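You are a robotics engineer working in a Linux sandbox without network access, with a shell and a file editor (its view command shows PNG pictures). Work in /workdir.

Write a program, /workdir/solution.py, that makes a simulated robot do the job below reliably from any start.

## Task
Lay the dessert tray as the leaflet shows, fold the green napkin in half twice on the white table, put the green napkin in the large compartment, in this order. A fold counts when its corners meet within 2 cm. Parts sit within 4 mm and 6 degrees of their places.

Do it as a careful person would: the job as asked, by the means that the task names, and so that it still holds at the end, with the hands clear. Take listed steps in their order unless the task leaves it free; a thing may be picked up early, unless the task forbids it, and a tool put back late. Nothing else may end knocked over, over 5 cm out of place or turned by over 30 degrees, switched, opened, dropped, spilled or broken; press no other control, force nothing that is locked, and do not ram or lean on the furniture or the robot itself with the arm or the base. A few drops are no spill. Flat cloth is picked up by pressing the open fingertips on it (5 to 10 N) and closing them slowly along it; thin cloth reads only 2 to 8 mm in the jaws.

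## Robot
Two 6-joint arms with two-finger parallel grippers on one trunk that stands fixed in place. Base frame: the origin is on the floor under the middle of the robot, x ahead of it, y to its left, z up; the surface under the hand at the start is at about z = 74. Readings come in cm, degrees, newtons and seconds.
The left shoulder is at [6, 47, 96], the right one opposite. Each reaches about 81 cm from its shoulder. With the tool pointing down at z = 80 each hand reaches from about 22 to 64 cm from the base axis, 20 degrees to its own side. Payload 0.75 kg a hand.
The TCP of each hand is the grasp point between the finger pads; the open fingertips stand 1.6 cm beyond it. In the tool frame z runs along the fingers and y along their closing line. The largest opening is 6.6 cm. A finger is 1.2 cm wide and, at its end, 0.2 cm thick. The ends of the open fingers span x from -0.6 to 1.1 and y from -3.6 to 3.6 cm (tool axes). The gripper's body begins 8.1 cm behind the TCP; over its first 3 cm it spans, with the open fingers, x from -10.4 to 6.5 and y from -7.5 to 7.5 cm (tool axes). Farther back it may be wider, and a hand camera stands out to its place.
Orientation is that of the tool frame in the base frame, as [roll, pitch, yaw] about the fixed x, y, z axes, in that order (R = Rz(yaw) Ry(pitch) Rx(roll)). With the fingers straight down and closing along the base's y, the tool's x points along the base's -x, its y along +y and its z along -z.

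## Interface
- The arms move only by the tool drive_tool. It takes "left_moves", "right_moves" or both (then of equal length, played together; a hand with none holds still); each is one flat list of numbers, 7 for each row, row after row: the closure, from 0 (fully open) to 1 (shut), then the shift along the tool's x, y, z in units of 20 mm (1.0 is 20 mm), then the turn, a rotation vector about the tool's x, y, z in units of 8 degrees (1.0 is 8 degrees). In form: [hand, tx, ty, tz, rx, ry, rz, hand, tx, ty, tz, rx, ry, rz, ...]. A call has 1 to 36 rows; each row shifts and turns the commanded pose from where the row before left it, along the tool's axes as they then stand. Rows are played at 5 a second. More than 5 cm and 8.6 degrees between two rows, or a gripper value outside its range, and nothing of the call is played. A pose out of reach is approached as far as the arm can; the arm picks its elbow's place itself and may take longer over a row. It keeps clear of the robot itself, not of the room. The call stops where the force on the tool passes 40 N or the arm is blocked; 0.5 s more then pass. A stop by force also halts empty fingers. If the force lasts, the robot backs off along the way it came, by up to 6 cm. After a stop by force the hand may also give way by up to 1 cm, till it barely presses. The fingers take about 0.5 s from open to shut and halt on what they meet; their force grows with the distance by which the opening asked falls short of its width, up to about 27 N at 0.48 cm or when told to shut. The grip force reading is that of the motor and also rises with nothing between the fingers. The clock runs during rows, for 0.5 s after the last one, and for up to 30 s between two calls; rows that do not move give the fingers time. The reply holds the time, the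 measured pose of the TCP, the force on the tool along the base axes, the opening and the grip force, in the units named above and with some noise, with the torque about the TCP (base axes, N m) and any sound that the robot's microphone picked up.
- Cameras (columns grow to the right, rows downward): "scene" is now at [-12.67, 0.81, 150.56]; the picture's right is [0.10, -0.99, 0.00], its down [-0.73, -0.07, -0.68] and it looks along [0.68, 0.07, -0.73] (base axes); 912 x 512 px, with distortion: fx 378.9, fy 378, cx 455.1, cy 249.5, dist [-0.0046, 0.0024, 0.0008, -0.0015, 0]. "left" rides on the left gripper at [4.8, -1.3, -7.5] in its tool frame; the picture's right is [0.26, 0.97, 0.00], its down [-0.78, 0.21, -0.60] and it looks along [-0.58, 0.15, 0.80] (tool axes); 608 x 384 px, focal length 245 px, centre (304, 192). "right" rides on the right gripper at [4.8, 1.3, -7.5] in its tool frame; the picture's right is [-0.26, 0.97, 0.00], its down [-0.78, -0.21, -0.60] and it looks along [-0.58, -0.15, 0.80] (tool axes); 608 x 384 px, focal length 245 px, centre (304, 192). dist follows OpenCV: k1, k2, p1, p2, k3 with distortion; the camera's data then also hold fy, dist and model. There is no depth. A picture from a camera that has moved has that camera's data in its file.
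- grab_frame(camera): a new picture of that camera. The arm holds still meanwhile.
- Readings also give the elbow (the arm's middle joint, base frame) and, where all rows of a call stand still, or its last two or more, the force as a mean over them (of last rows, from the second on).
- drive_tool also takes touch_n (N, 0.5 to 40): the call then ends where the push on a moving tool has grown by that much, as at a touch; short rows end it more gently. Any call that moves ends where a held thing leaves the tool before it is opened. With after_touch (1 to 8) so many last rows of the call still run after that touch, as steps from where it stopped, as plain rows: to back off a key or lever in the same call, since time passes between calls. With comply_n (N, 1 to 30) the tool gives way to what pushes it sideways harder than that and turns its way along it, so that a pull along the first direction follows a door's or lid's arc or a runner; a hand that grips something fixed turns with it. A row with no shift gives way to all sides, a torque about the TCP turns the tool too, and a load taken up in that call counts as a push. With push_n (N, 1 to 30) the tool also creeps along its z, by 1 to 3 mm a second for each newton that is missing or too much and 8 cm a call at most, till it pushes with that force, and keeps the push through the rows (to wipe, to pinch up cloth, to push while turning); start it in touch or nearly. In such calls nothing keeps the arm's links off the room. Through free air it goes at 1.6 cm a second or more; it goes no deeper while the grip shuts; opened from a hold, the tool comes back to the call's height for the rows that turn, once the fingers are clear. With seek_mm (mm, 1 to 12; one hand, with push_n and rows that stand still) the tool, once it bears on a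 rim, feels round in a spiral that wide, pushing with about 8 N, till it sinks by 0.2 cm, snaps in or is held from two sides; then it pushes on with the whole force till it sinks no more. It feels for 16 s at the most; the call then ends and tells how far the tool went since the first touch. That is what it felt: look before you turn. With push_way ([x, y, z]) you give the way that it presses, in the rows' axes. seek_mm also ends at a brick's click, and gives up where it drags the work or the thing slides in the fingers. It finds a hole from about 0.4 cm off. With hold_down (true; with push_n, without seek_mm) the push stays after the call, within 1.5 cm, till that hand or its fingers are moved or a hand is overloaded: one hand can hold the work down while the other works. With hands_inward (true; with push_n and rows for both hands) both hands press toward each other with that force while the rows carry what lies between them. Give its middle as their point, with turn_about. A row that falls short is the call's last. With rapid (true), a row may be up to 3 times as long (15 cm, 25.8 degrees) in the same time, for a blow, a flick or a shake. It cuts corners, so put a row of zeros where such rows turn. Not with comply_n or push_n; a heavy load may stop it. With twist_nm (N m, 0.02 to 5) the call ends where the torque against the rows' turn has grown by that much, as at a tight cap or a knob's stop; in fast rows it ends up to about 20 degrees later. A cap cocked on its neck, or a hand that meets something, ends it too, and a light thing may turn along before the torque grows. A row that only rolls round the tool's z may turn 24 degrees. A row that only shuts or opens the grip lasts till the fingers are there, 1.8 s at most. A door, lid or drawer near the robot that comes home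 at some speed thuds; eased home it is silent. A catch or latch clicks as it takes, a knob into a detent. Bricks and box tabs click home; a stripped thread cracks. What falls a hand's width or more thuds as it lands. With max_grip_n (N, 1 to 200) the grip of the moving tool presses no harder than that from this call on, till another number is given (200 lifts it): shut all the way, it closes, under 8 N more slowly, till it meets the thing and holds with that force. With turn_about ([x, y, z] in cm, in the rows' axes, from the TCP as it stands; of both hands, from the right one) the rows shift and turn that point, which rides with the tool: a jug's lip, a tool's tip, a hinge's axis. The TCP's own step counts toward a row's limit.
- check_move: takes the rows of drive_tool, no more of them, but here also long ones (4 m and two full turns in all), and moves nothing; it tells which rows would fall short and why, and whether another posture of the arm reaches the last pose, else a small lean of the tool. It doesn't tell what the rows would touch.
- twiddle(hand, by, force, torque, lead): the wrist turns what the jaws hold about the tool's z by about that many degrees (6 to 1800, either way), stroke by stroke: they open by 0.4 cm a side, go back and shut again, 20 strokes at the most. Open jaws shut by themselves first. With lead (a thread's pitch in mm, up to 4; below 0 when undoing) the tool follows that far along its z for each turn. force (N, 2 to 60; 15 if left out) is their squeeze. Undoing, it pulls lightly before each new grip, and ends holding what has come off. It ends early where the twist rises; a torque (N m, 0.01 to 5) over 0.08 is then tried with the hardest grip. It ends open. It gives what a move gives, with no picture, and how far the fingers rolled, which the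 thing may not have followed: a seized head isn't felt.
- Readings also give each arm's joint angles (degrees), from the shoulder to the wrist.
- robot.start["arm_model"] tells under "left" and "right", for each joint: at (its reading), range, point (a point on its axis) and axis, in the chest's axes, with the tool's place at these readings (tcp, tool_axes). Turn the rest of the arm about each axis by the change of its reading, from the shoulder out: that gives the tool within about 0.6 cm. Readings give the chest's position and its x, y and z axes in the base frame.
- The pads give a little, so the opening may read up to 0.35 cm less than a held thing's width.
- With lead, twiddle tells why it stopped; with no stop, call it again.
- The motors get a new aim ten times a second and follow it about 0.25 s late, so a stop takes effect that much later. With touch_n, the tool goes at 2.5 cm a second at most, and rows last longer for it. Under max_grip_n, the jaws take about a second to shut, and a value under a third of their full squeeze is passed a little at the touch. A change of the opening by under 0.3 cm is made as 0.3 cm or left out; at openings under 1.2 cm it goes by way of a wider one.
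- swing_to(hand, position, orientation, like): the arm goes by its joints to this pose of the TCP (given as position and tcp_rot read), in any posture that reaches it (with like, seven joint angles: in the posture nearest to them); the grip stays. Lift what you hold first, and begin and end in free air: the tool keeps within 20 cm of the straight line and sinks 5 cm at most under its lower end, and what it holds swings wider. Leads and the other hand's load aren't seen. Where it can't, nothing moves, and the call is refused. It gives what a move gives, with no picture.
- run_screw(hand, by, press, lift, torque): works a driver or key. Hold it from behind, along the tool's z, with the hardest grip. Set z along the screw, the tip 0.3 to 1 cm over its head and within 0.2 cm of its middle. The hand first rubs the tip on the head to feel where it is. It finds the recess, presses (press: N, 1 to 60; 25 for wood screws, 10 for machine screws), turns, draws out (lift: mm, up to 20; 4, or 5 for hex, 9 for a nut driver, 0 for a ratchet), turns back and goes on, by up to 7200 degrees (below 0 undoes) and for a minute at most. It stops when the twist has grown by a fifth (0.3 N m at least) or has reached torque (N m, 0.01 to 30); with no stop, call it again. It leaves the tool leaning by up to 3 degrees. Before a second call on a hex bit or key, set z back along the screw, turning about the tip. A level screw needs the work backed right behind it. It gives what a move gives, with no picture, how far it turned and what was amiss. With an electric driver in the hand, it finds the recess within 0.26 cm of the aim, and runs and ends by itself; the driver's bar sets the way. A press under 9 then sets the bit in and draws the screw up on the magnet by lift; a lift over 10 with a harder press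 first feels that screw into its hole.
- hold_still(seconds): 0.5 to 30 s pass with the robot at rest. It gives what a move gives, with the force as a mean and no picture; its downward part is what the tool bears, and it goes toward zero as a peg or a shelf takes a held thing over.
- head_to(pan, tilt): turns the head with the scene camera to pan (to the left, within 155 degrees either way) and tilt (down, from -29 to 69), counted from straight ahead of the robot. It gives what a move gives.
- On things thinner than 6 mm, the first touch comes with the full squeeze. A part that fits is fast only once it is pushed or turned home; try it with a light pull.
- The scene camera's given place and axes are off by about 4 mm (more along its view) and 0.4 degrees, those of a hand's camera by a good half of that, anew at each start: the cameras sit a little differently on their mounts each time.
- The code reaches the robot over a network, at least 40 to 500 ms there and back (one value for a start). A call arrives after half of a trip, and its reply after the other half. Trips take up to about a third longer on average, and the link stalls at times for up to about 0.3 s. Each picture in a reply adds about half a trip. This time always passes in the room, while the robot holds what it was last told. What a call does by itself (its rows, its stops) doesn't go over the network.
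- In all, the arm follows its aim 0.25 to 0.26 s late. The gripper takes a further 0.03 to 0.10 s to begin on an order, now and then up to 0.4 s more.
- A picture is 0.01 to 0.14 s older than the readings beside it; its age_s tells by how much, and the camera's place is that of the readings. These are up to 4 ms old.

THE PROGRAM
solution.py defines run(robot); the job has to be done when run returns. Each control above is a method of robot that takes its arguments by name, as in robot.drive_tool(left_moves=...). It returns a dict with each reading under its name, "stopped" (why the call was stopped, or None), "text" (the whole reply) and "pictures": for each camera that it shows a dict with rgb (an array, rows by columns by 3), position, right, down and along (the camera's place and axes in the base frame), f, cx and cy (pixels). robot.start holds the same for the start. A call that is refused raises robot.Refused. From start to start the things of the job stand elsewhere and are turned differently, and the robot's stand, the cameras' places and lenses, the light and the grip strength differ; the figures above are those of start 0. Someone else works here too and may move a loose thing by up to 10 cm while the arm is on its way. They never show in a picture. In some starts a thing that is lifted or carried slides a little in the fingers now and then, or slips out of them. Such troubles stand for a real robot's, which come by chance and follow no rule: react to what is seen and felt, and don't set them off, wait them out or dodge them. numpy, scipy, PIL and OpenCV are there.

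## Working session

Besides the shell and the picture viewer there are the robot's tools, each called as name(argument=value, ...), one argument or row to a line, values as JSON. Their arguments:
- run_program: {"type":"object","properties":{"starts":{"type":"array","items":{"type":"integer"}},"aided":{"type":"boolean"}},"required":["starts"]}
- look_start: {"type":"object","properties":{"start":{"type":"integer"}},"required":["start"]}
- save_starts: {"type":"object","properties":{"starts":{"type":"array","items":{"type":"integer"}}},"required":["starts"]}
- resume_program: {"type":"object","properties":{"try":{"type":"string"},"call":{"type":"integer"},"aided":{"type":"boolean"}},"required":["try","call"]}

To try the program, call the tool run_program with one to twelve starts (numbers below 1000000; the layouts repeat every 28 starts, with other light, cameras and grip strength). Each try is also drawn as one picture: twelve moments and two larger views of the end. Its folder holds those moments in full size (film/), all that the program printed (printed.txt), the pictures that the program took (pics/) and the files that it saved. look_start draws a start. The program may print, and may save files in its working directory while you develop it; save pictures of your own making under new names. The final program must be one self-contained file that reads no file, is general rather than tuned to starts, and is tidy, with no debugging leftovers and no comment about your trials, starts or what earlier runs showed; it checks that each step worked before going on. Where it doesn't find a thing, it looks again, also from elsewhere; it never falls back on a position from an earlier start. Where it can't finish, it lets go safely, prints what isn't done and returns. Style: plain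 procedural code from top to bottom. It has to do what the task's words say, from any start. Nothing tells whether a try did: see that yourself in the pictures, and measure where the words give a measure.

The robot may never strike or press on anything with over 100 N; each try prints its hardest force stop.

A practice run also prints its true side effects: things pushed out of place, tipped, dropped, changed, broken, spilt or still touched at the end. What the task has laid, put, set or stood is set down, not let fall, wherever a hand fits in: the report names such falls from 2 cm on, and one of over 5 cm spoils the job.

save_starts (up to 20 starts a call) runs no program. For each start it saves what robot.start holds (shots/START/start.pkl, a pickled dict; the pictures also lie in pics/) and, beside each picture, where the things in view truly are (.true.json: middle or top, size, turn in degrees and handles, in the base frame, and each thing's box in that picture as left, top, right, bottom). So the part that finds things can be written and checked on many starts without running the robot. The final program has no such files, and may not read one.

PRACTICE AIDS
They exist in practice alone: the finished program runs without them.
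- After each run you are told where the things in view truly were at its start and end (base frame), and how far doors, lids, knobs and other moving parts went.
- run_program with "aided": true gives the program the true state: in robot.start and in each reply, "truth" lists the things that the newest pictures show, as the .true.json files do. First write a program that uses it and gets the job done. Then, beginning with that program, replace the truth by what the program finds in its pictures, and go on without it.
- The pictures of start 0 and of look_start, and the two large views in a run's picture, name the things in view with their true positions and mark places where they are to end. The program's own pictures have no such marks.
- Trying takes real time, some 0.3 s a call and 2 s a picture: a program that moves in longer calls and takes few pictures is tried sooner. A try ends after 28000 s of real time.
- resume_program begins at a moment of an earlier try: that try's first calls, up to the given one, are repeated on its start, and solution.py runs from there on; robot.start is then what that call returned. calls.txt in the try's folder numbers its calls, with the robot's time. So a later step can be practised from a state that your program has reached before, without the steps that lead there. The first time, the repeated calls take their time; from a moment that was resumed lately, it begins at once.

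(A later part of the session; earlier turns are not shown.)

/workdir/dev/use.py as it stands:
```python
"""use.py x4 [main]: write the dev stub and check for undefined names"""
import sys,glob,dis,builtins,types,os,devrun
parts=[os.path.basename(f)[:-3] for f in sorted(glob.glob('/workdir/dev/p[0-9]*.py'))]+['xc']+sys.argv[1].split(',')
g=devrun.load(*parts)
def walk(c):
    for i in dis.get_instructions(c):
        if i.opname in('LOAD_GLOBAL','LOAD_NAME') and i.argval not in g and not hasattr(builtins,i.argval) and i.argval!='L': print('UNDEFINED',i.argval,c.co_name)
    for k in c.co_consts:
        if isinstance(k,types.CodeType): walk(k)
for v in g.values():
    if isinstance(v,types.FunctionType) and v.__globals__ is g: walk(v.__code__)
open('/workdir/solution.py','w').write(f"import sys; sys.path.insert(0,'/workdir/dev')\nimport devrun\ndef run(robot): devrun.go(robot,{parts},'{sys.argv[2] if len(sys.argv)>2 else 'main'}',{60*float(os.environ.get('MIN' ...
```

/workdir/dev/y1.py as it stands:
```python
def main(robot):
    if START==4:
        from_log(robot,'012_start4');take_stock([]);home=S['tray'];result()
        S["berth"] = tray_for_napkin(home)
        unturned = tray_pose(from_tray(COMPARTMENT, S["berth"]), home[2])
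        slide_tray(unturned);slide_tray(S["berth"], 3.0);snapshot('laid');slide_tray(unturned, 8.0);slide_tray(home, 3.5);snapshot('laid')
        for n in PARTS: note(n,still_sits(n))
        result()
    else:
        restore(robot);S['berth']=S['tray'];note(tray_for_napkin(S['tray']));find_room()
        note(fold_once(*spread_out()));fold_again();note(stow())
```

```bash
cd /workdir/dev; wc p*.py xc.py y1.py y3.py use.py; cat p6_fold.py
```

```text
   267   1546  10949 p1_arm.py
   263   1646  12680 p2_see.py
   338   2296  18255 p3_parts.py
   607   3968  29456 p4_lay.py
   334   2256  17086 p5_cloth.py
   330   2275  16254 p6_fold.py
    13     72    663 pv.py
    62    200   4015 xc.py
    11     26    593 y1.py
    29     75   2166 y3.py
    12     68    898 use.py
  2266  14428 113015 total
# ---------------------------------------------------------------- folding the napkin

SPAN = 30.0                                     # between the hands that hold the first fold
BORDER = 0.6                                    # a pale stripe runs along two of the napkin's edges
OVERLAP = {"left": 0.65, "right": -0.95}        # of the upper half: the second fold skews the halves the other way
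LAG = np.array([-0.2, 0.75])                    # of the outermost corner, which has the longest way round the second fold
# How the first fold is laid down: share of the way still to go, height, roll of the hands.
LAYING = [(1, 17, 8), (0.96, 15, 12), (0.8, 13.9, 20), (0.59, 13.1, 28), (0.43, 11.8, 36), (0.26, 9, 40), (0.09, 5, 40),
          (0, 1.5, 40)]
# How the left end is swung over: slant of the hinge, angle round it, distance from the middle, roll of the hand.
SWING = [(45, 45, 15, 25), (42, 90, 15, 0), (32, 120, 15, 0), (22, 135, 15, 0), (12, 147, 15, 0), (4, 160, 15, 15),
         (0, 172, 15.2, 30), (-0.5, 180, 15.3, 35)]


def ridge_poses(hand, stops):
    """The poses with which a hand takes its end of a ridge through stops (middle, way, length, roll), or None."""
    poses, former, inward = [], None, -90 * SIDE[hand]
    for middle, along, span, wish in stops:
        options = []
        for lean, roll in itertools.product(range(-16, 49, 8), range(-50, 51, 10) if poses else [0]):
            F = rot_z(along - 90) @ rot_y(-roll)
            R = F @ tool_axes(inward, lean)
            p = middle + SIDE[hand] * span / 2 * F[:, 1] - R @ TIPS + 0.47 * abs(np.sin(np.radians(lean))) * UP
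            spare, body = ease(hand, p, R), p + HAND_BODY @ R.T
            if spare > 0 and (body[:, 2] > on_map(S["relief"], body) + 0.5).all():
                cost = (lean / 40) ** 2 + ((roll - wish) / 25) ** 2 + 4 * np.exp(-spare / 8)
                options.append((cost + (((lean - former) / 20) ** 2 if poses else 0), lean, (p, R)))
        if not options:
            return None
        _, former, pose = min(options, key=lambda option: option[0])
        poses.append(pose)
    return poses


def stripe_offset(pic, place, along, reach):
    """How far beyond that place, seen from the robot, a stripe runs across; NaN if there is no cloth."""
    line = (stripe(pic, green_map(pic), place, along, reach) - place) @ rot_z(along - 90)[:2, :2]
    offsets = line[abs(line[:, 1]) < 1.0, 0]
    return np.median(offsets) if len(offsets) else np.nan


def pale_side(pics, cloth, way):
    """1 if the napkin's edge that faces this way has the pale border, -1 if the opposite one has, 0 if neither shows."""
    votes, ring, steps = [0.0], outline(cloth), np.arange(-1.5, 2.5, 0.05)
    for side in (1, -1):
        out = side * rot_z(way)[:2, 0]
        edge = ring[(abs(unit(np.roll(ring, 4, 0) - np.roll(ring, -4, 0)) @ out) < 0.35) & ((ring - ring.mean(0)) @ out > 0)]
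        rays = edge[:, None] + steps[:, None] * out
        for pic in pics:
            pixels = project(pic, np.dstack([rays, np.full(rays.shape[:2], TABLE + 0.2)]))
            red, green = sample(pic["rgb"][..., 0], pixels), sample(pic["green"], pixels) > 0.2
            clear = ~sample(pic["fingers"], pixels, 1).any(1) & green[:, :5].all(1) & ~green[:, -20:].any(1)
            ends = len(steps) - green[clear, ::-1].argmax(1)
            if len(ends) > 5:                   # an edge that is tucked under shows no border either
                shade = np.median([ray[end + 8] / ray[end + 15] for ray, end in zip(red[clear], ends)])
                note("shade", way, side, pic["camera"], len(ends), shade)
                votes.append(side * np.clip(0.86 - shade, -0.03 - 0.01 * side, 0.1))
    return np.sign(sum(votes))


def sweep_jaws(hand, opening, shift, count):
    """Work the jaws while the hand shifts by half as much, so that one finger stays in place."""
    step, closure = shift / count @ tcp(hand)[1] / 2, 1 - opening / OPENING
    rows = [np.r_[c, step, 0, 0, 0] for c in np.linspace(S["closure"][hand], closure, count + 1)[1:]]
    S["closure"][hand] = closure
    drive({hand: rows + [[closure, 0, 0, 0, 0, 0, 0]] * 3})


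def even_out(hand, along, overlap):
    """Gather more cloth into the pinch till the stripes on both sides of the fingers are equally far from them."""
    out, (p, R) = rot_z(along - 90)[:, 0], tcp(hand)
    p = at(p, TABLE - (R @ TIPS)[2] + 0.47 * abs(R[2, 0]))
    for allowed in (0.7, 0.8, 0.9, 1.0, 1.1):
        move({hand: [(p + 0.5 * UP, R)]}, rest=1)
        L.tag='pinched'
        pic, tips = look(hand), fingertips(hand)
        L.tag=''
        both = [stripe_offset(pic, (tips + 5 * side * out)[:2], along, 3.25) for side in (1, -1)]
        excess = sum(both) - overlap
        note("EVEN", hand, np.array(both) + [5, -5], "excess", excess, "w", width(hand))
        if not holds_cloth(hand) or not allowed < abs(excess) < 5:
            break
        shift = np.sign(excess) * (abs(excess) + 0.2) / 2 * out
        sweep_jaws(hand, 2 * norm(shift), shift, 2)
        move({hand: [(p + shift - 0.55 * UP, R)]}, step=0.5, rest=1)
        sweep_jaws(hand, 0, -shift, 4)
    return holds_cloth(hand) and abs(excess) <= allowed


def fold_once(cloth, line):
    """Lift the napkin by its middle stripe till the halves hang together, and lay them down on their side.

    Both hands keep hold of the fold, which ends nearest to the robot. Tells whether that went well.
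    """
    spots = {hand: line[abs(norm(line - line[end]) - 1.5).argmin()] for hand, end in (("left", -1), ("right", 0))}
    middle, chord = (spots["left"] + spots["right"]) / 2, spots["left"] - spots["right"]
    along, end = heading(chord), np.array([max(35, S["edge"] + 5), max(12, S["lane"] + SPAN / 2)])
    stops = [(at(middle, TABLE), along, norm(chord), 0),
             (at(0.8 * middle + 0.2 * (end + [19, 0]), TABLE + 13), 0.8 * along + 18, SPAN, 0)]
    stops += [(at(end + [share * min(23, S["far"] - end[0]), 0], TABLE + z), 90, SPAN, roll) for share, z, roll in LAYING]
    poses = {hand: ridge_poses(hand, stops) for hand in SIDE}
    note("FOLD", middle, norm(chord), along, S["far"], S["lane"], [bool(p) for p in poses.values()])
    pics = all(poses.values()) and hover({hand: poses[hand][0] for hand in SIDE}, cloth)
    offsets = {hand: stripe_offset(pics[hand], spots[hand], along, 2.5) if pics else np.nan for hand in SIDE}
    if np.isnan(sum(offsets.values())):
        return False
    S["border"] = BORDER * np.array([pale_side(pics.values(), cloth, way) for way in (along - 90, along)])
    overlap = {hand: OVERLAP[hand] - S["border"][0] for hand in SIDE}
    note("BORDER", S["border"], true_border())
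    press_on({hand: (poses[hand][0][0] + (offsets[hand] - overlap[hand] / 2) * rot_z(along - 90)[:, 0], poses[hand][0][1])
              for hand in SIDE}, PRESS + 0.15, exact=True)
    set_jaws(SIDE, 0, 6)
    if not all([even_out(hand, along, overlap[hand]) for hand in SIDE]):
        return False
    lift(SIDE, 1.5)
    for leg, rest in ((slice(1, 3), 5), (slice(3, None), 1)):
        if holds_cloth(*SIDE):
            move({hand: poses[hand][leg] for hand in SIDE}, step=1.5, rest=rest)
    snapshot('strip', 'left', 'right', 'scene')
    return holds_cloth(*SIDE) and strip_is_even()


def strip_is_even():
    """Tells whether the open edges of the folded napkin lie straight, a quarter's length beyond the top stripe."""
    pic, cloth = find_napkin()
    middle = (fingertips("left") + fingertips("right"))[:2] / 2
    line = stripe(pic, cloth, middle + [6, 0], 90, 3.0) - middle
    line = line[abs(line[:, 1]) < 11]
    if len(line) < 100:
        return False
    ys = np.linspace(-14.5, 14.5, 15)
    ends = np.array([CELL * np.flatnonzero(on_map(cloth, middle + [0, y] + np.outer(np.arange(90), [CELL, 0]))).max(initial=0)
                     for y in ys])
    beyond = ends - np.polyval(np.polyfit(line[:, 1], line[:, 0], 1), ys)
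    note("STRIP", ends[[0, 7, -1]], beyond.round(1))
    return 6.8 < beyond.min() and beyond.max() < 10.2 and abs(ends[0] - ends[-1]) < 2.0


def swing_pose(middle, slant, angle, distance, roll):
    hinge = rot_z(slant) @ rot_x(angle) @ rot_z(-slant)
    tips = at(middle, TABLE) + distance * hinge @ rot_z(80)[:, 0]
    tips[2] = max(tips[2], TABLE + 1.2)
    for lag in range(0, 90, 5):                 # the wrist cannot roll quite as far as the cloth turns
        R = rot_y(-roll) @ tool_axes(heading(-hinge[:, 1]) + lag, 10 * (slant < 44), bearing("left", tips))
        if -120 < inverse("left", tips - R @ TIPS, R)[5] < 163:
            break
    return tips - R @ TIPS, R


def slip_off(hand, away):
    """Open the hand a little and draw it back off the fold."""
    set_jaws([hand], 2.0, 2)
    p, R = tcp(hand)
    move({hand: [(p - 5 * R[:, 2] - [1, 0, 0], R), (p - 6 * R[:, 2] + away, R)]}, step=2.0)


def top_corner(pic, cloth, near, border):
    """Where the open corner of the uppermost layer lies, going by its two stripes; near is a guess."""
    corner = np.full(2, np.nan)
    for axis, sign in ((0, 1), (1, -1)):
        line = stripe(pic, cloth, near + SIZE / 4 * np.array([-1, 1]), 90 * (1 - axis), 3.0) - near
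        along, aside = line[:, 1 - axis], line[:, axis]
        used = abs(sign * along - 6.5) < 5
        if used.sum() > 30:
            corner[axis] = np.polyval(np.polyfit(along[used], aside[used], 1), 2 * sign) + sign * SIZE / 4 + border[axis] / 2
    return near + corner


def fold_again():
    """Let go of the folded napkin's right end, and swing its left end over till the corners lie on each other."""
    middle = (fingertips("left") + fingertips("right"))[:2] / 2 - [2.2, 0]
    slip_off("right", [0, -22, 12])
    goal = top_corner(*find_napkin(), middle + [SIZE / 2, -SIZE / 2], S["border"]) + LAG
    note("GOAL", goal - LAG, true_corners())
    shift, first = np.array([-0.5, S["border"][1]]), 0
    for _ in range(4):
        move({"left": [swing_pose(middle + shift * min(k / 4, 1), *SWING[k])
                       for k in [*range(len(SWING) - 2, first, -1)] * bool(first) + [*range(first, len(SWING))]]}, step=1.5)
        miss, first = goal - top_corner(*find_napkin(), goal, -S["border"]), 3
        note("SWUNG", shift, "miss", miss, "seen", goal - miss, true_corners())
        if not 0.5 < norm(miss) < 4:
            break
        shift = np.clip(shift + miss - [0, 0.6 * miss[0]], -2.5, 2.5)
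    slip_off("left", [0, 0, 8])
    snapshot('square', 'left', 'scene')


def is_folded(cloth):
    _, sides, _, fullness = square_of(cloth)
    note("SQUARE", *square_of(cloth))
    return 14.5 < sides.min() and sides.max() < 18.8 and fullness > 0.85


# ---------------------------------------------------------------- putting the napkin on the tray

TRAILING = 13.0                                 # drawn by its edge, the napkin pivots this far behind the fingers


def gather(cloth, bite):
    """Pin the folded napkin with one finger and push its near edge up against it with the other.

    Tells whether all the layers are held: none is left lying under the lifted fingers.
    """
    middle, sides, yaw, _ = square_of(cloth)
    inward, aside = rot_z(yaw).T[:2]
    pin = at(middle, TABLE) + (bite - sides[0] / 2) * inward
    cost, (p, R) = hand_pose("right", pin - OPENING / 2 * inward, yaw - 90, True, OPENING)
    if cost >= 1000 or not hover({"right": (p, R)}, cloth, OPENING):
        return False
    press_on({"right": (p, R)}, 2 * PRESS)
    sweep_jaws("right", 0, OPENING / 2 * inward, 12)
    p = p + OPENING / 2 * inward
    move({"right": [(p + 4.5 * UP + 0.5 * inward, R)]}, step=1.2, rest=2)
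    L.tag='gathered'
    pic = look("right")
    L.tag=''
    under = np.array([pin - out * inward + side * aside for out in np.linspace(1, 3, 9) for side in np.linspace(-2, 4, 13)])
    left_lying = np.mean(sample(pic["green"] * (pic["fingers"] == 0), project(pic, under + 0.5 * UP)) > 0.12)
    note("GATHER", bite, "w", width("right"), "left lying", left_lying)
    if holds_cloth("right") and left_lying < 0.25:
        return True
    move({"right": [(p + 1.3 * UP - 0.5 * inward, R)]}, step=1.2)
    sweep_jaws("right", OPENING, -OPENING / 2 * inward, 4)
    return False


def tow(yaw):
    """Draw the gathered napkin round and into the large compartment, with its front lifted over the rim."""
    pivot = fingertips("right")[:2] + TRAILING * rot_z(yaw)[:2, 0]
    entry = rot_z(270 + np.clip(wrap(S["tray"][2], 90), -8, 10))[:2, 0]
    start, end = pivot - [0, 2.3], from_tray(COMPARTMENT)[:2] - 7.5 * entry
    bend, length = end - 0.4 * norm(end - start) * entry, norm(end - start)
    first = heading(bend - start) % 360
    stops = [(pivot + t * (start - pivot), 180 + yaw + t * (first - 180 - yaw), 1.0) for t in np.linspace(0, 1, 8)]
    for t in np.r_[np.linspace(0, 1 - 5 / length, int(length / 2))[1:], 1 - 1 / length, 1]:
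        a, b = start + t * (bend - start), bend + t * (end - bend)
        stops.append((a + t * (b - a), heading(b - a), np.interp((1 - t) * length, (0, 1, 5, 19, 23), (3, 6, 9, 9, 1))))
    note("TOW", pivot, end, first)
    guide([{"right": (at(place + (TRAILING - 0.55 * max(0, z - 2)) * rot_z(ahead)[:2, 0], TABLE + z), ahead + 90)}
           for place, ahead, z in stops], 1.2)
    snapshot('towed', 'right', 'scene')
    set_jaws(["right"], 4.0, 3)
    lift(["right"], 6)


def nudge(cloth, place, shift):
    """Press on the folded napkin in the compartment and slide it as a whole."""
    plans = [hand_pose("right", at(place, TABLE + TRAY_FLOOR + 0.3), S["tray"][2] + turn, True, OPENING) for turn in TURNS[::6]]
    cost, (p, R) = min(plans, key=lambda plan: plan[0])
    if cost < 1000 and hover({"right": (p, R)}, cloth):
        move({"right": [(p + UP, R), (p - 0.2 * UP, R), (p - 0.2 * UP + shift, R), (p + 3 * UP + shift, R)]}, step=0.6)


def stow():
    """Bring the folded napkin into the large compartment; tells whether it lies there, still folded."""
    for bite in 3 * (4.6, 4.2, 5.0, 3.9, 5.3):
        take_stock([])
        _, cloth = find_napkin()
        if not on_tray(at(MAP_XY[cloth].mean(0), 0)):
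            if not is_folded(cloth):
                return False
            slide_tray(S["berth"], 3.0)
            if gather(cloth, bite):
                tow(square_of(cloth)[2])
            continue
        _, cloth = find_napkin(TABLE + TRAY_FLOOR + 0.4)
        snapshot('stowed')
        points = in_tray(np.c_[MAP_XY[cloth], np.zeros(cloth.sum())])[:, :2] - COMPARTMENT[:2]
        note("INSIDE", points.min(0), points.max(0))
        if not is_folded(cloth) or abs(points).max() < 10.6:
            return is_folded(cloth)
        off = rot_z(S["tray"][2]) @ at((points.min(0) + points.max(0)) / 2, 0)
        nudge(cloth, from_tray(COMPARTMENT) + off - 3 * unit(off), -off)
    return False


def do_napkin():
    find_room()
    for _ in range(8):
        if fold_once(*spread_out()):
            fold_again()
            if stow():
                return
        else:
            let_go(*SIDE)
    raise Unfinished("the napkin does not lie neatly folded in the large compartment")


# ---------------------------------------------------------------- the job

def do_job():
    survey()
    home, names = S["tray"], list(PARTS)
    slide_tray(tray_for_laying())
    for k, name in enumerate(names):
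        lay(name, names[k:])
    set_jaws(SIDE, OPENING, max_grip_n=200)
    take_stock([])
    snapshot('laid')
    S["berth"] = tray_for_napkin(home)
    unturned = tray_pose(from_tray(COMPARTMENT, S["berth"]), home[2])
    slide_tray(unturned)
    slide_tray(S["berth"], 3.0)
    do_napkin()
    slide_tray(unturned, 8.0)
    slide_tray(home, 3.5)
    for k, name in enumerate(names):
        if not still_sits(name):
            lay(name, names[k:])
    park(*SIDE)


def give_up():
    """Set down whatever the hands hold, and take them clear."""
    for hand in SIDE:
        if S["closure"][hand] == 1:
            p, R = tcp(hand)
            move({hand: [(at(p, TABLE + TIP + 0.5), R)]}, step=0.4, touch_n=8)
            set_jaws([hand], min(width(hand) + 1.5, OPENING))
            lift([hand], 8)
    park(*SIDE)


def run(robot):
    begin(robot)
    try:
        do_job()
    except (Unfinished, robot.Refused) as trouble:
        print("Not done:", trouble)
        give_up()
```

```bash
cd /workdir/dev; cat p1_arm.py; cat y3.py; cat y1.py; cat use.py; cat xc.py
```

```text
"""Lay the dessert tray, fold the napkin in half twice and put it in the large compartment.

Lengths are in cm and angles in degrees; places are in the base frame unless said otherwise.
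"""
import itertools

import cv2
import numpy as np
from scipy import ndimage
from scipy.optimize import least_squares
from scipy.spatial.transform import Rotation

TABLE = 74.0                                    # height of the table top
TIP = 1.6                                       # fingertips beyond the TCP
TIPS = np.array([0.38, 0.0, TIP])               # the middle of the fingertips (tool frame)
OPENING = 6.6
SIDE = {"left": 1, "right": -1}
UP = np.array([0.0, 0.0, 1.0])
FLANGE = np.array([[0.0, 0, 1], [0, 1, 0], [-1, 0, 0]])     # tool axes in the last link
# Usual size of an arm's errors: joint offsets, camera shift and turn, base shift and tilt, link lengths.
ARM_ERRORS = np.array([0.8, 0.3, 0.3, 3, 1.5, 3] + [0.2] * 3 + [0.25] * 3 + [0.4, 0.4, 0.2, 0.35, 0.35, 0.15, 0.15])
JOINT_RANGES = np.array([[-170, -100, 13, -135, 7, -171], [170, 69.5, 175, 135, 124, 171]])
NO_ERROR = np.zeros(19)

S = {}                                          # all that is known about the robot and the room


class Unfinished(Exception):
    """A step of the job that could not be done."""


# ---------------------------------------------------------------- geometry

def rot_x(a):
    c, s = np.cos(np.radians(a)), np.sin(np.radians(a))
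    return np.array([[1, 0, 0], [0, c, -s], [0, s, c]])


def rot_y(a):
    c, s = np.cos(np.radians(a)), np.sin(np.radians(a))
    return np.array([[c, 0, s], [0, 1, 0], [-s, 0, c]])


def rot_z(a):
    c, s = np.cos(np.radians(a)), np.sin(np.radians(a))
    return np.array([[c, -s, 0], [s, c, 0], [0, 0, 1]])


def rot_vec(v):
    return cv2.Rodrigues(np.radians(np.asarray(v, float)))[0]


def turn_of(R):
    return Rotation.from_matrix(R).as_rotvec(degrees=True)


def norm(v):
    return np.linalg.norm(v, axis=-1)


def unit(v):
    return v / np.maximum(norm(v), 1e-9)[..., None]


def cross(a, b):
    return a[..., 0] * b[..., 1] - a[..., 1] * b[..., 0]


def wrap(a, period=360):
    return (a + period / 2) % period - period / 2


def heading(v):
    return np.degrees(np.arctan2(v[1], v[0]))


def at(place, z):
    return np.array([place[0], place[1], z], float)


# ---------------------------------------------------------------- the arms

def shoulder(hand):
    return np.array([6.0, 47.0 * SIDE[hand], 96.0])


def bearing(hand, place):
    return heading(at(place, 0) - shoulder(hand))


def tool_axes(yaw, lean=0.0, toward=None):
    """Fingers down and camera facing yaw; then the fingers swing by lean, by default toward yaw."""
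    toward = yaw if toward is None else toward
    return rot_z(toward) @ rot_y(-lean) @ rot_z(yaw - toward) @ np.diag([-1.0, 1, -1])


def forward(hand, q, error=NO_ERROR):
    """The tool's pose at these joint angles, on an arm that is built with these errors."""
    q = q + error[:6]
    upper = rot_x(error[15]) @ rot_y(error[16]) @ rot_z(q[0]) @ rot_y(q[1])
    fore = upper @ rot_y(q[2] - 90)
    R = fore @ rot_x(q[3]) @ rot_y(q[4]) @ rot_x(q[5]) @ FLANGE
    wrist = shoulder(hand) + error[12:15] + upper @ [6, 0, 30 + error[17]] + (30 + error[18]) * fore[:, 0]
    return wrist + 20 * R[:, 2], R


def inverse(hand, p, R):
    """Joint angles for a pose; beyond the reach, those of the stretched arm."""
    wrist = p - 20 * R[:, 2] - shoulder(hand)
    upper, crank = np.hypot(30, 6), np.degrees(np.arctan2(6, 30))
    d = np.clip(norm(wrist), 5, upper + 29.999)
    rise = np.degrees(np.arcsin(wrist[2] / norm(wrist)))
    a = np.degrees(np.arccos((upper ** 2 + d * d - 900) / (2 * upper * d)))
    b = np.degrees(np.arccos((900 + d * d - upper ** 2) / (60 * d)))
    M = (rot_z(heading(wrist)) @ rot_y(b - rise)).T @ R @ FLANGE.T
    last = np.degrees([np.arctan2(M[1, 0], -M[2, 0]), np.arccos(np.clip(M[0, 0], -1, 1)),
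                       np.arctan2(M[0, 1], M[0, 2])])
    return np.array([heading(wrist), 90 - rise - a - crank, a + b + crank, *last])


def ease(hand, p, R):
    """Degrees left to the nearest joint limit or stretched posture; below 0 the pose is unusable."""
    q = inverse(hand, p, R)
    return min(67.5 - q[1], q[1] + 70, q[2] - 44, 165 - q[2], 120 - abs(q[3]),
               q[4] - 10, 120 - q[4], 168 - abs(q[5]))


def read_joints(hand):
    R = Rotation.from_euler("xyz", S["reply"][hand + "_tcp_rot"], degrees=True).as_matrix()
    return inverse(hand, np.array(S["reply"][hand + "_position"], float), R)


def tcp(hand):
    """The true pose of the tool: the readings, corrected by the errors that the calibration found."""
    return forward(hand, read_joints(hand), S["error"][hand])


def joints_for(hand, p, R):
    """What the joints read when the tool truly has this pose."""
    plain = inverse(hand, p, R)
    q = plain - S["error"][hand][:6]
    return q + plain - inverse(hand, *forward(hand, q, S["error"][hand]))


def width(hand):
    return S["reply"][hand + "_gripper_width"]


def drive(rows, **options):
    """Play rows for one or both hands; returns why the robot stopped, or None."""
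    for first in range(0, len(next(iter(rows.values()))), 36):
        moves = {hand + "_moves": [float(v) for row in rows[hand][first:first + 36] for v in row]
                 for hand in rows}
        S["reply"] = S["robot"].drive_tool(**moves, **options)
        if S["reply"]["stopped"] or "out of reach" in S["reply"]["text"]:
            for hand in rows:
                S["lead"][hand] = np.zeros(6)
            return S["reply"]["stopped"] or "out of reach"
    return None


def command_for(q, lead):
    """The command under which the soft joints rest at q, each having last moved in the sense of lead."""
    fore = np.sin(np.radians(q[1] + q[2]))
    load = 0.37 * np.sin(np.radians(q[1] + 11)) + 0.36 * fore
    friction = np.array([0.13, 0.52 + 0.9 * load, 0.35, 0.12, 0.15, 0.18])
    return q + lead * friction - np.array([0, 1.9 * load, 0.4 * fore, 0, 0, 0])


def follow(paths, rest=0, spread=1, **options):
    """Take each hand through its list of poses, with at least spread rows from one to the next."""
    commands = {}
    for hand, poses in paths.items():
        q, lead = read_joints(hand), S["lead"][hand]
        commands[hand] = [command_for(q, lead)]
        for p, R in poses:
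            goal = joints_for(hand, p, R)
            wrist = q[3:] if abs(goal[3]) > 135 else q[3:] + wrap(goal[3:] - q[3:])
            goal = np.clip(np.r_[goal[:3], wrist], *JOINT_RANGES)
            moving = abs(goal - q) > [0.05, 0.07, 0.08, 0.15, 0.15, 0.3]
            lead, q = np.where(moving, np.sign(goal - q), lead), np.where(moving, goal, q)
            commands[hand].append(command_for(q, lead))
        S["lead"][hand] = lead
    rows = {hand: [] for hand in paths}
    for k in range(len(next(iter(paths.values())))):
        for pieces in itertools.count(spread):
            new = {}
            for hand in paths:
                poses = [forward(hand, q) for q in np.linspace(*commands[hand][k:k + 2], pieces + 1)]
                new[hand] = [np.r_[S["closure"][hand], R0.T @ (p1 - p0) / 2, turn_of(R0.T @ R1) / 8]
                             for (p0, R0), (p1, R1) in zip(poses, poses[1:])]
            if all(norm(row[1:4]) < 2.45 and norm(row[4:]) < 1.06 for hand in new for row in new[hand]):
                break
        for hand in paths:
            rows[hand] += new[hand]
    for hand in paths:
        rows[hand] += [[S["closure"][hand], 0, 0, 0, 0, 0, 0]] * rest
    return drive(rows, **options)


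def move(goals, step=3.0, rest=0, **options):
    """Take each hand along straight lines through its waypoints, in step with the other hand."""
    paths = {hand: [tcp(hand)] for hand in goals}
    for k in range(len(next(iter(goals.values())))):
        legs = {hand: (goals[hand][k][0] - paths[hand][-1][0],
                       turn_of(paths[hand][-1][1].T @ goals[hand][k][1])) for hand in goals}
        n = int(np.ceil(max(max(norm(shift) / step, norm(turn) / 7.5, 0.5) for shift, turn in legs.values())))
        for hand, (shift, turn) in legs.items():
            p, R = paths[hand][-1]
            paths[hand] += [(p + shift * i / n, R @ rot_vec(turn * i / n)) for i in range(1, n + 1)]
    return follow({hand: path[1:] for hand, path in paths.items()}, rest, **options)


def settle(hand, goal, axis=None, point=(0, 0, 0), within=0.06, press=0.65):
    """Creep a point of the tool forward along the axis onto the goal, or till it bears on something.

    Sideways it is steered by the wrist alone, whose joints stick the least. Returns how far it stays short.
    """
    asked, first = 0.0, None
    for _ in range(16):
        p, R = tcp(hand)
        ahead = R[:, 2] if axis is None else axis
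        x, y, short = np.linalg.solve(np.column_stack([R[:, 0], R[:, 1], ahead]), goal - p - R @ point)
        first = short if first is None else first
        strain, aside = asked - (first - short), np.hypot(x, y)
        if strain > (press if short > 0.22 else 0.3) or short < 0.08 and aside < within:
            break
        step = np.clip(short, 0, 0.3) * (aside < max(2 * within, 0.3 * short))
        x, y = np.array([x, y]) * min(0.85, 0.4 / max(aside, 0.1))
        asked += step
        if drive({hand: [np.r_[S["closure"][hand], (step * ahead @ R + [x, y, 0]) / 2, np.degrees([-y, x, 0]) / 160]]}):
            return short
    if strain > 0.25:
        drive({hand: [np.r_[S["closure"][hand], (0.15 - strain) * ahead @ R / 2, 0, 0, 0]]})
    return short


def way(hand, p, R, count=4):
    """Waypoints to a pose, along which the wrist rolls the way round that its joint allows."""
    p0, R0 = tcp(hand)
    roll0, roll1 = inverse(hand, p0, R0)[5], inverse(hand, p, R)[5]
    swing = turn_of((R0 @ rot_z(-roll0)).T @ R @ rot_z(-roll1))
    return [(p0 + t * (p - p0), R0 @ rot_z(-roll0) @ rot_vec(t * swing) @ rot_z(roll0 + t * (roll1 - roll0)))
            for t in np.arange(1, count + 1) / count]


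def set_jaws(hands, opening, steps=1, **options):
    rows = {}
    for hand in hands:
        closures = np.linspace(S["closure"][hand], np.clip(1 - opening / OPENING, 0, 1), steps + 1)[1:]
        rows[hand] = [[c, 0, 0, 0, 0, 0, 0] for c in closures]
        S["closure"][hand] = closures[-1]
    return drive(rows, **options)


def park(*hands):
    """Lift the hands and take them to their own sides, out of the scene camera's view of the work."""
    for attempt in range(5):
        goals = {}
        for hand in hands:
            p, R = tcp(hand)
            home, aside = np.array([27.0, 67.0 * SIDE[hand], 100.0]), p + attempt * np.array([0, 4 * SIDE[hand], 0])
            if norm(p - home) > 3:
                goals[hand] = [(at(q, max(q[2], 95.0)), Q) for q, Q in [(aside, R)] + way(hand, home, tool_axes(0))]
        if not goals or not move(goals, step=4.0):
            return
    raise Unfinished("an arm is blocked")
def main(robot):
    from_log(robot,'052_start0')
    Q=open('/workdir/dev/queue.txt').read().strip().split('\n');open('/workdir/dev/queue.txt','w').write('\n'.join(Q[1:]))
    V=dict(az=40,e=33,bite=3.0,depth=0.3,pin=False,way=20);V.update(eval('dict(%s)'%Q[0]));note(V)
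    middle,sides,yaw=np.array([41.52,3.35]),[16.52,16.9],1.97
    inward,aside=rot_z(yaw).T[:2];edge=at(middle,TABLE)-sides[0]/2*inward
    good=[]
    for dx in(0,3,6) if V['az'] is None else ():
      for az,e in((10,33),(25,33),(10,40),(30,40),(10,47),(30,47),(20,55)):
        R=rot_z(yaw+az)@rot_y(e-90)@tool_axes(-90);p=edge+[dx-1.3,-1.5,0]-R@[0.38,-3.47,1.6]
        P=[tcp('right')]+way('right',p+[8,0,15],R)+[(p+[8,0,0],R),(p,R)];P=[forward('right',joints_for('right',*a)) for a in P]
        rows=[np.r_[0,R0.T@(p1-p0)/2,turn_of(R0.T@R1)/8] for (p0,R0),(p1,R1) in zip(P,P[1:])]
        r=robot.check_move(right_moves=[float(v) for row in rows for v in row]);note(dx,az,e,r['text'][:130].replace('\n',' | '))
        if dx==0 and 'short by' not in r['text']: good.append((az,e))
    if V['az'] is None: V['az'],V['e']=good[0];V['way']=V['az']/2;note(V)
    R=rot_z(yaw+V['az'])@rot_y(V['e']-90)@tool_axes(-90);low=R@[0.38,-3.47,1.6];d=rot_z(yaw+V['way'])[:,0]/np.cos(np.radians(V['way']))
    p=edge-low-1.5*aside
    note('ease',ease('right',p,R),inverse('right',p,R))
    S['closure']={'left':0.0,'right':0.0}
    travel({'right':hand_pose('right',edge+9*UP+[2,0,0],-150)[1]},alone=False);move({'right':[(p-1.2*d+1.0*UP,R)]},step=2)
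    def st(tag,cams=('right',)):
        pp,RR=tcp('right');note(tag,'f',S['reply']['right_force'],'tip',pp+RR@[0.38,-3.47,1.6]-edge,'w',width('right'),S['reply']['right_grip_force'],round(time.time()-L.t0))
        L.tag='g'+tag;[robot.grab_frame(camera=c) for c in cams]
    move({'right':[(p-1.2*d-V['depth']*UP,R),(p-V['depth']*UP,R)]},step=0.6);st('down')
    move({'right':[(p+1.5*d-V['depth']*UP,R)]},step=0.4);st('1.5')
    move({'right':[(p+V['bite']*d-V['depth']*UP,R)]},step=0.4);st('in')
    set_jaws(['right'],0,5);st('shut')
    q=fingertips('right')
    move({'right':[(at(q+inward,TABLE+7)-R@TIPS,R)]},1.2,1);st('up');snapshot('gup')
def main(robot):
    if START==4:
        from_log(robot,'012_start4');take_stock([]);home=S['tray'];result()
        S["berth"] = tray_for_napkin(home)
        unturned = tray_pose(from_tray(COMPARTMENT, S["berth"]), home[2])
        slide_tray(unturned);slide_tray(S["berth"], 3.0);snapshot('laid');slide_tray(unturned, 8.0);slide_tray(home, 3.5);snapshot('laid')
        for n in PARTS: note(n,still_sits(n))
        result()
    else:
        restore(robot);S['berth']=S['tray'];note(tray_for_napkin(S['tray']));find_room()
        note(fold_once(*spread_out()));fold_again();note(stow())
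"""use.py x4 [main]: write the dev stub and check for undefined names"""
import sys,glob,dis,builtins,types,os,devrun
parts=[os.path.basename(f)[:-3] for f in sorted(glob.glob('/workdir/dev/p[0-9]*.py'))]+['xc']+sys.argv[1].split(',')
g=devrun.load(*parts)
def walk(c):
    for i in dis.get_instructions(c):
        if i.opname in('LOAD_GLOBAL','LOAD_NAME') and i.argval not in g and not hasattr(builtins,i.argval) and i.argval!='L': print('UNDEFINED',i.argval,c.co_name)
    for k in c.co_consts:
        if isinstance(k,types.CodeType): walk(k)
for v in g.values():
    if isinstance(v,types.FunctionType) and v.__globals__ is g: walk(v.__code__)
open('/workdir/solution.py','w').write(f"import sys; sys.path.insert(0,'/workdir/dev')\nimport devrun\ndef run(robot): devrun.go(robot,{parts},'{sys.argv[2] if len(sys.argv)>2 else 'main'}',{60*float(os.environ.get('MIN',8))})\n");print('ok',parts)
import pickle,glob,os,time
START=int(os.getcwd().split('start')[-1].split('_')[0]) if 'start' in os.getcwd() else 0
def restore(robot):
    f=f"/workdir/dev/ck/{START}_{robot.start['t']:.1f}.pkl"
    if os.path.exists(f): st=pickle.load(open(f,'rb'))
    else:
        fs=glob.glob(f"/workdir/dev/ck/{START}_*.pkl");f=min(fs,key=lambda f:abs(float(f.split('_')[-1][:-4])-robot.start['t']));print('nearest',f,robot.start['t']);st=pickle.load(open(f,'rb'))
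    S.update(st);S.update(robot=robot,reply=robot.start)
def ck(tag):
    if "/tmp/" in os.getcwd(): return
    r=S['robot'].hold_still(seconds=0.5);S['reply']=r
    pickle.dump({a:b for a,b in S.items() if a not in('robot','reply')},open(f"/workdir/dev/ck/{START}_{r['t']:.1f}.pkl",'wb'));note('CHECKPOINT',tag,r['t'])
def snapshot(tag,*cams):
    L.tag=tag
    for c in cams or ['scene']: S['robot'].grab_frame(camera=c)
    L.tag=''
    if NAPKIN not in L.truth: return
    t=L.truth[NAPKIN];C=np.array(t['own_corners']);D=norm(C[:,None]-C)
    if tag=='laid': result()
    elif tag=='strip':
        o=C[:,1].argsort();note('##',tag,'t',S['reply']['t'],'open',t['lies_open'],'R',(C[o[1]]-C[o[0]]).round(1),'L',(C[o[3]]-C[o[2]]).round(1),o)
    else: note('##',tag,'t',S['reply']['t'],'open',t['lies_open'],'gap',D.max(),'K',C.mean(0).round(1),(C-C.mean(0)).round(1).tolist(),'real',round(time.time()-L.t0))
    return C
def result():
    T=L.truth;t=T[TRAY];o=[]
    for n in PARTS:
        m=PARTS[n]['on'] if PARTS[n]['on']!=TRAY else n;e=(np.array(T[n]['centre'])-t['centre'])[:2]@rot_z(t['yaw'])[:2,:2]-PARTS[m]['place'][:2]
        o+=[n[-3:],'%.0f,%.0f'%tuple(e*10),*(['y%d'%wrap(T[n]['yaw']-t['yaw'])] if n in(JUG,SPOON) else []),*(['TILT',T[n]['tilt']] if T[n]['tilt'] else [])]
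    note('## parts t',S['reply']['t'],*o)
def from_log(robot,run):
    log=pickle.load(open(f'/workdir/runs/{run}/log.pkl','rb'));t=robot.start['t']
    e=min((e for e in log if e[0]=='pic'),key=lambda e:abs(e[4]['t']-t));print('from log',e[3]['n'],e[4]['t'],t)
    S.update(pickle.loads(e[3]['S']));S.update(robot=robot,reply=robot.start if 'left_position' in robot.start else e[4]);S.setdefault('twist',{})
def quick_start(robot):
    begin(robot);S.update(pickle.load(open(f'/workdir/dev/cal/{START}.pkl','rb')))
    overview();T=L.truth;S['tray']=np.r_[T[TRAY]['centre'][:2],T[TRAY]['yaw']]
    for k,n in list(enumerate([GLASS,JUG,LID,CHERRY,MACARON,SPOON]))*2:
        if k==0 and S['reply']['t']>8: overview()
        t=T[n];part=PARTS[n]
        if t["centre"][1]<(-20 if k<2 else -14) or t["centre"][1]>60 or on_tray(np.array(t["centre"])): continue
        pose=standing(at(t['centre'],TABLE),t['yaw']);o=[]
        for hand in SIDE:
            for lean in(0,20,40,55,-20,-40):
                for turn in ((0,180) if n==SPOON else range(0,360,20)):
                    p,R=grasp_pose(n,pose,lean,turn);e=ease(hand,p,R);o.append((abs(lean)/20+4*np.exp(-e/10)+1000*(e<0),hand,p,R))
        c,hand,p,R=min(o,key=lambda c:c[0])
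        park(*[h for h in SIDE if h!=hand])
        g=from_tray([(-7,0.5,-7,7.4,7.4,0)[k],(-8.5,-8.5,-15,-15,-8.5,-15)[k],0.8]) if hand=='right' else np.array([62-5*k,82,74.3])
        g=g+(p[2]-TABLE)*UP;Q=rot_z(bearing(hand,g)-bearing(hand,p))@R
        S['closure'][hand]=0.0
        move({hand:[(at(tcp(hand)[0],max(88,tcp(hand)[0][2])),tcp(hand)[1])]+[within_reach(hand,at(q,max(88,q[2])),Z) for q,Z in way(hand,p-7*R[:,2],R)]+[(p,R)]},step=4.5)
        grip(hand,20)
        move({hand:[within_reach(hand,at(p,88),R),within_reach(hand,at(g,88),Q),within_reach(hand,g,Q)]},step=4.5)
        set_jaws([hand],OPENING)
        if hand=='left': t['centre'][1]=80
    set_jaws(list(SIDE),OPENING,max_grip_n=200)
    note('cleared',S['reply']['t'],time.time()-L.t0)
def true_corners():
    return np.array(L.truth[NAPKIN]['own_corners'])[:,:2].round(1).tolist() if NAPKIN in L.truth else ''
def true_border():
    if NAPKIN not in L.truth: return ''
    C=np.array(L.truth[NAPKIN]['own_corners'])[:,:2];return np.sign(C[0]-C.mean(0))
```

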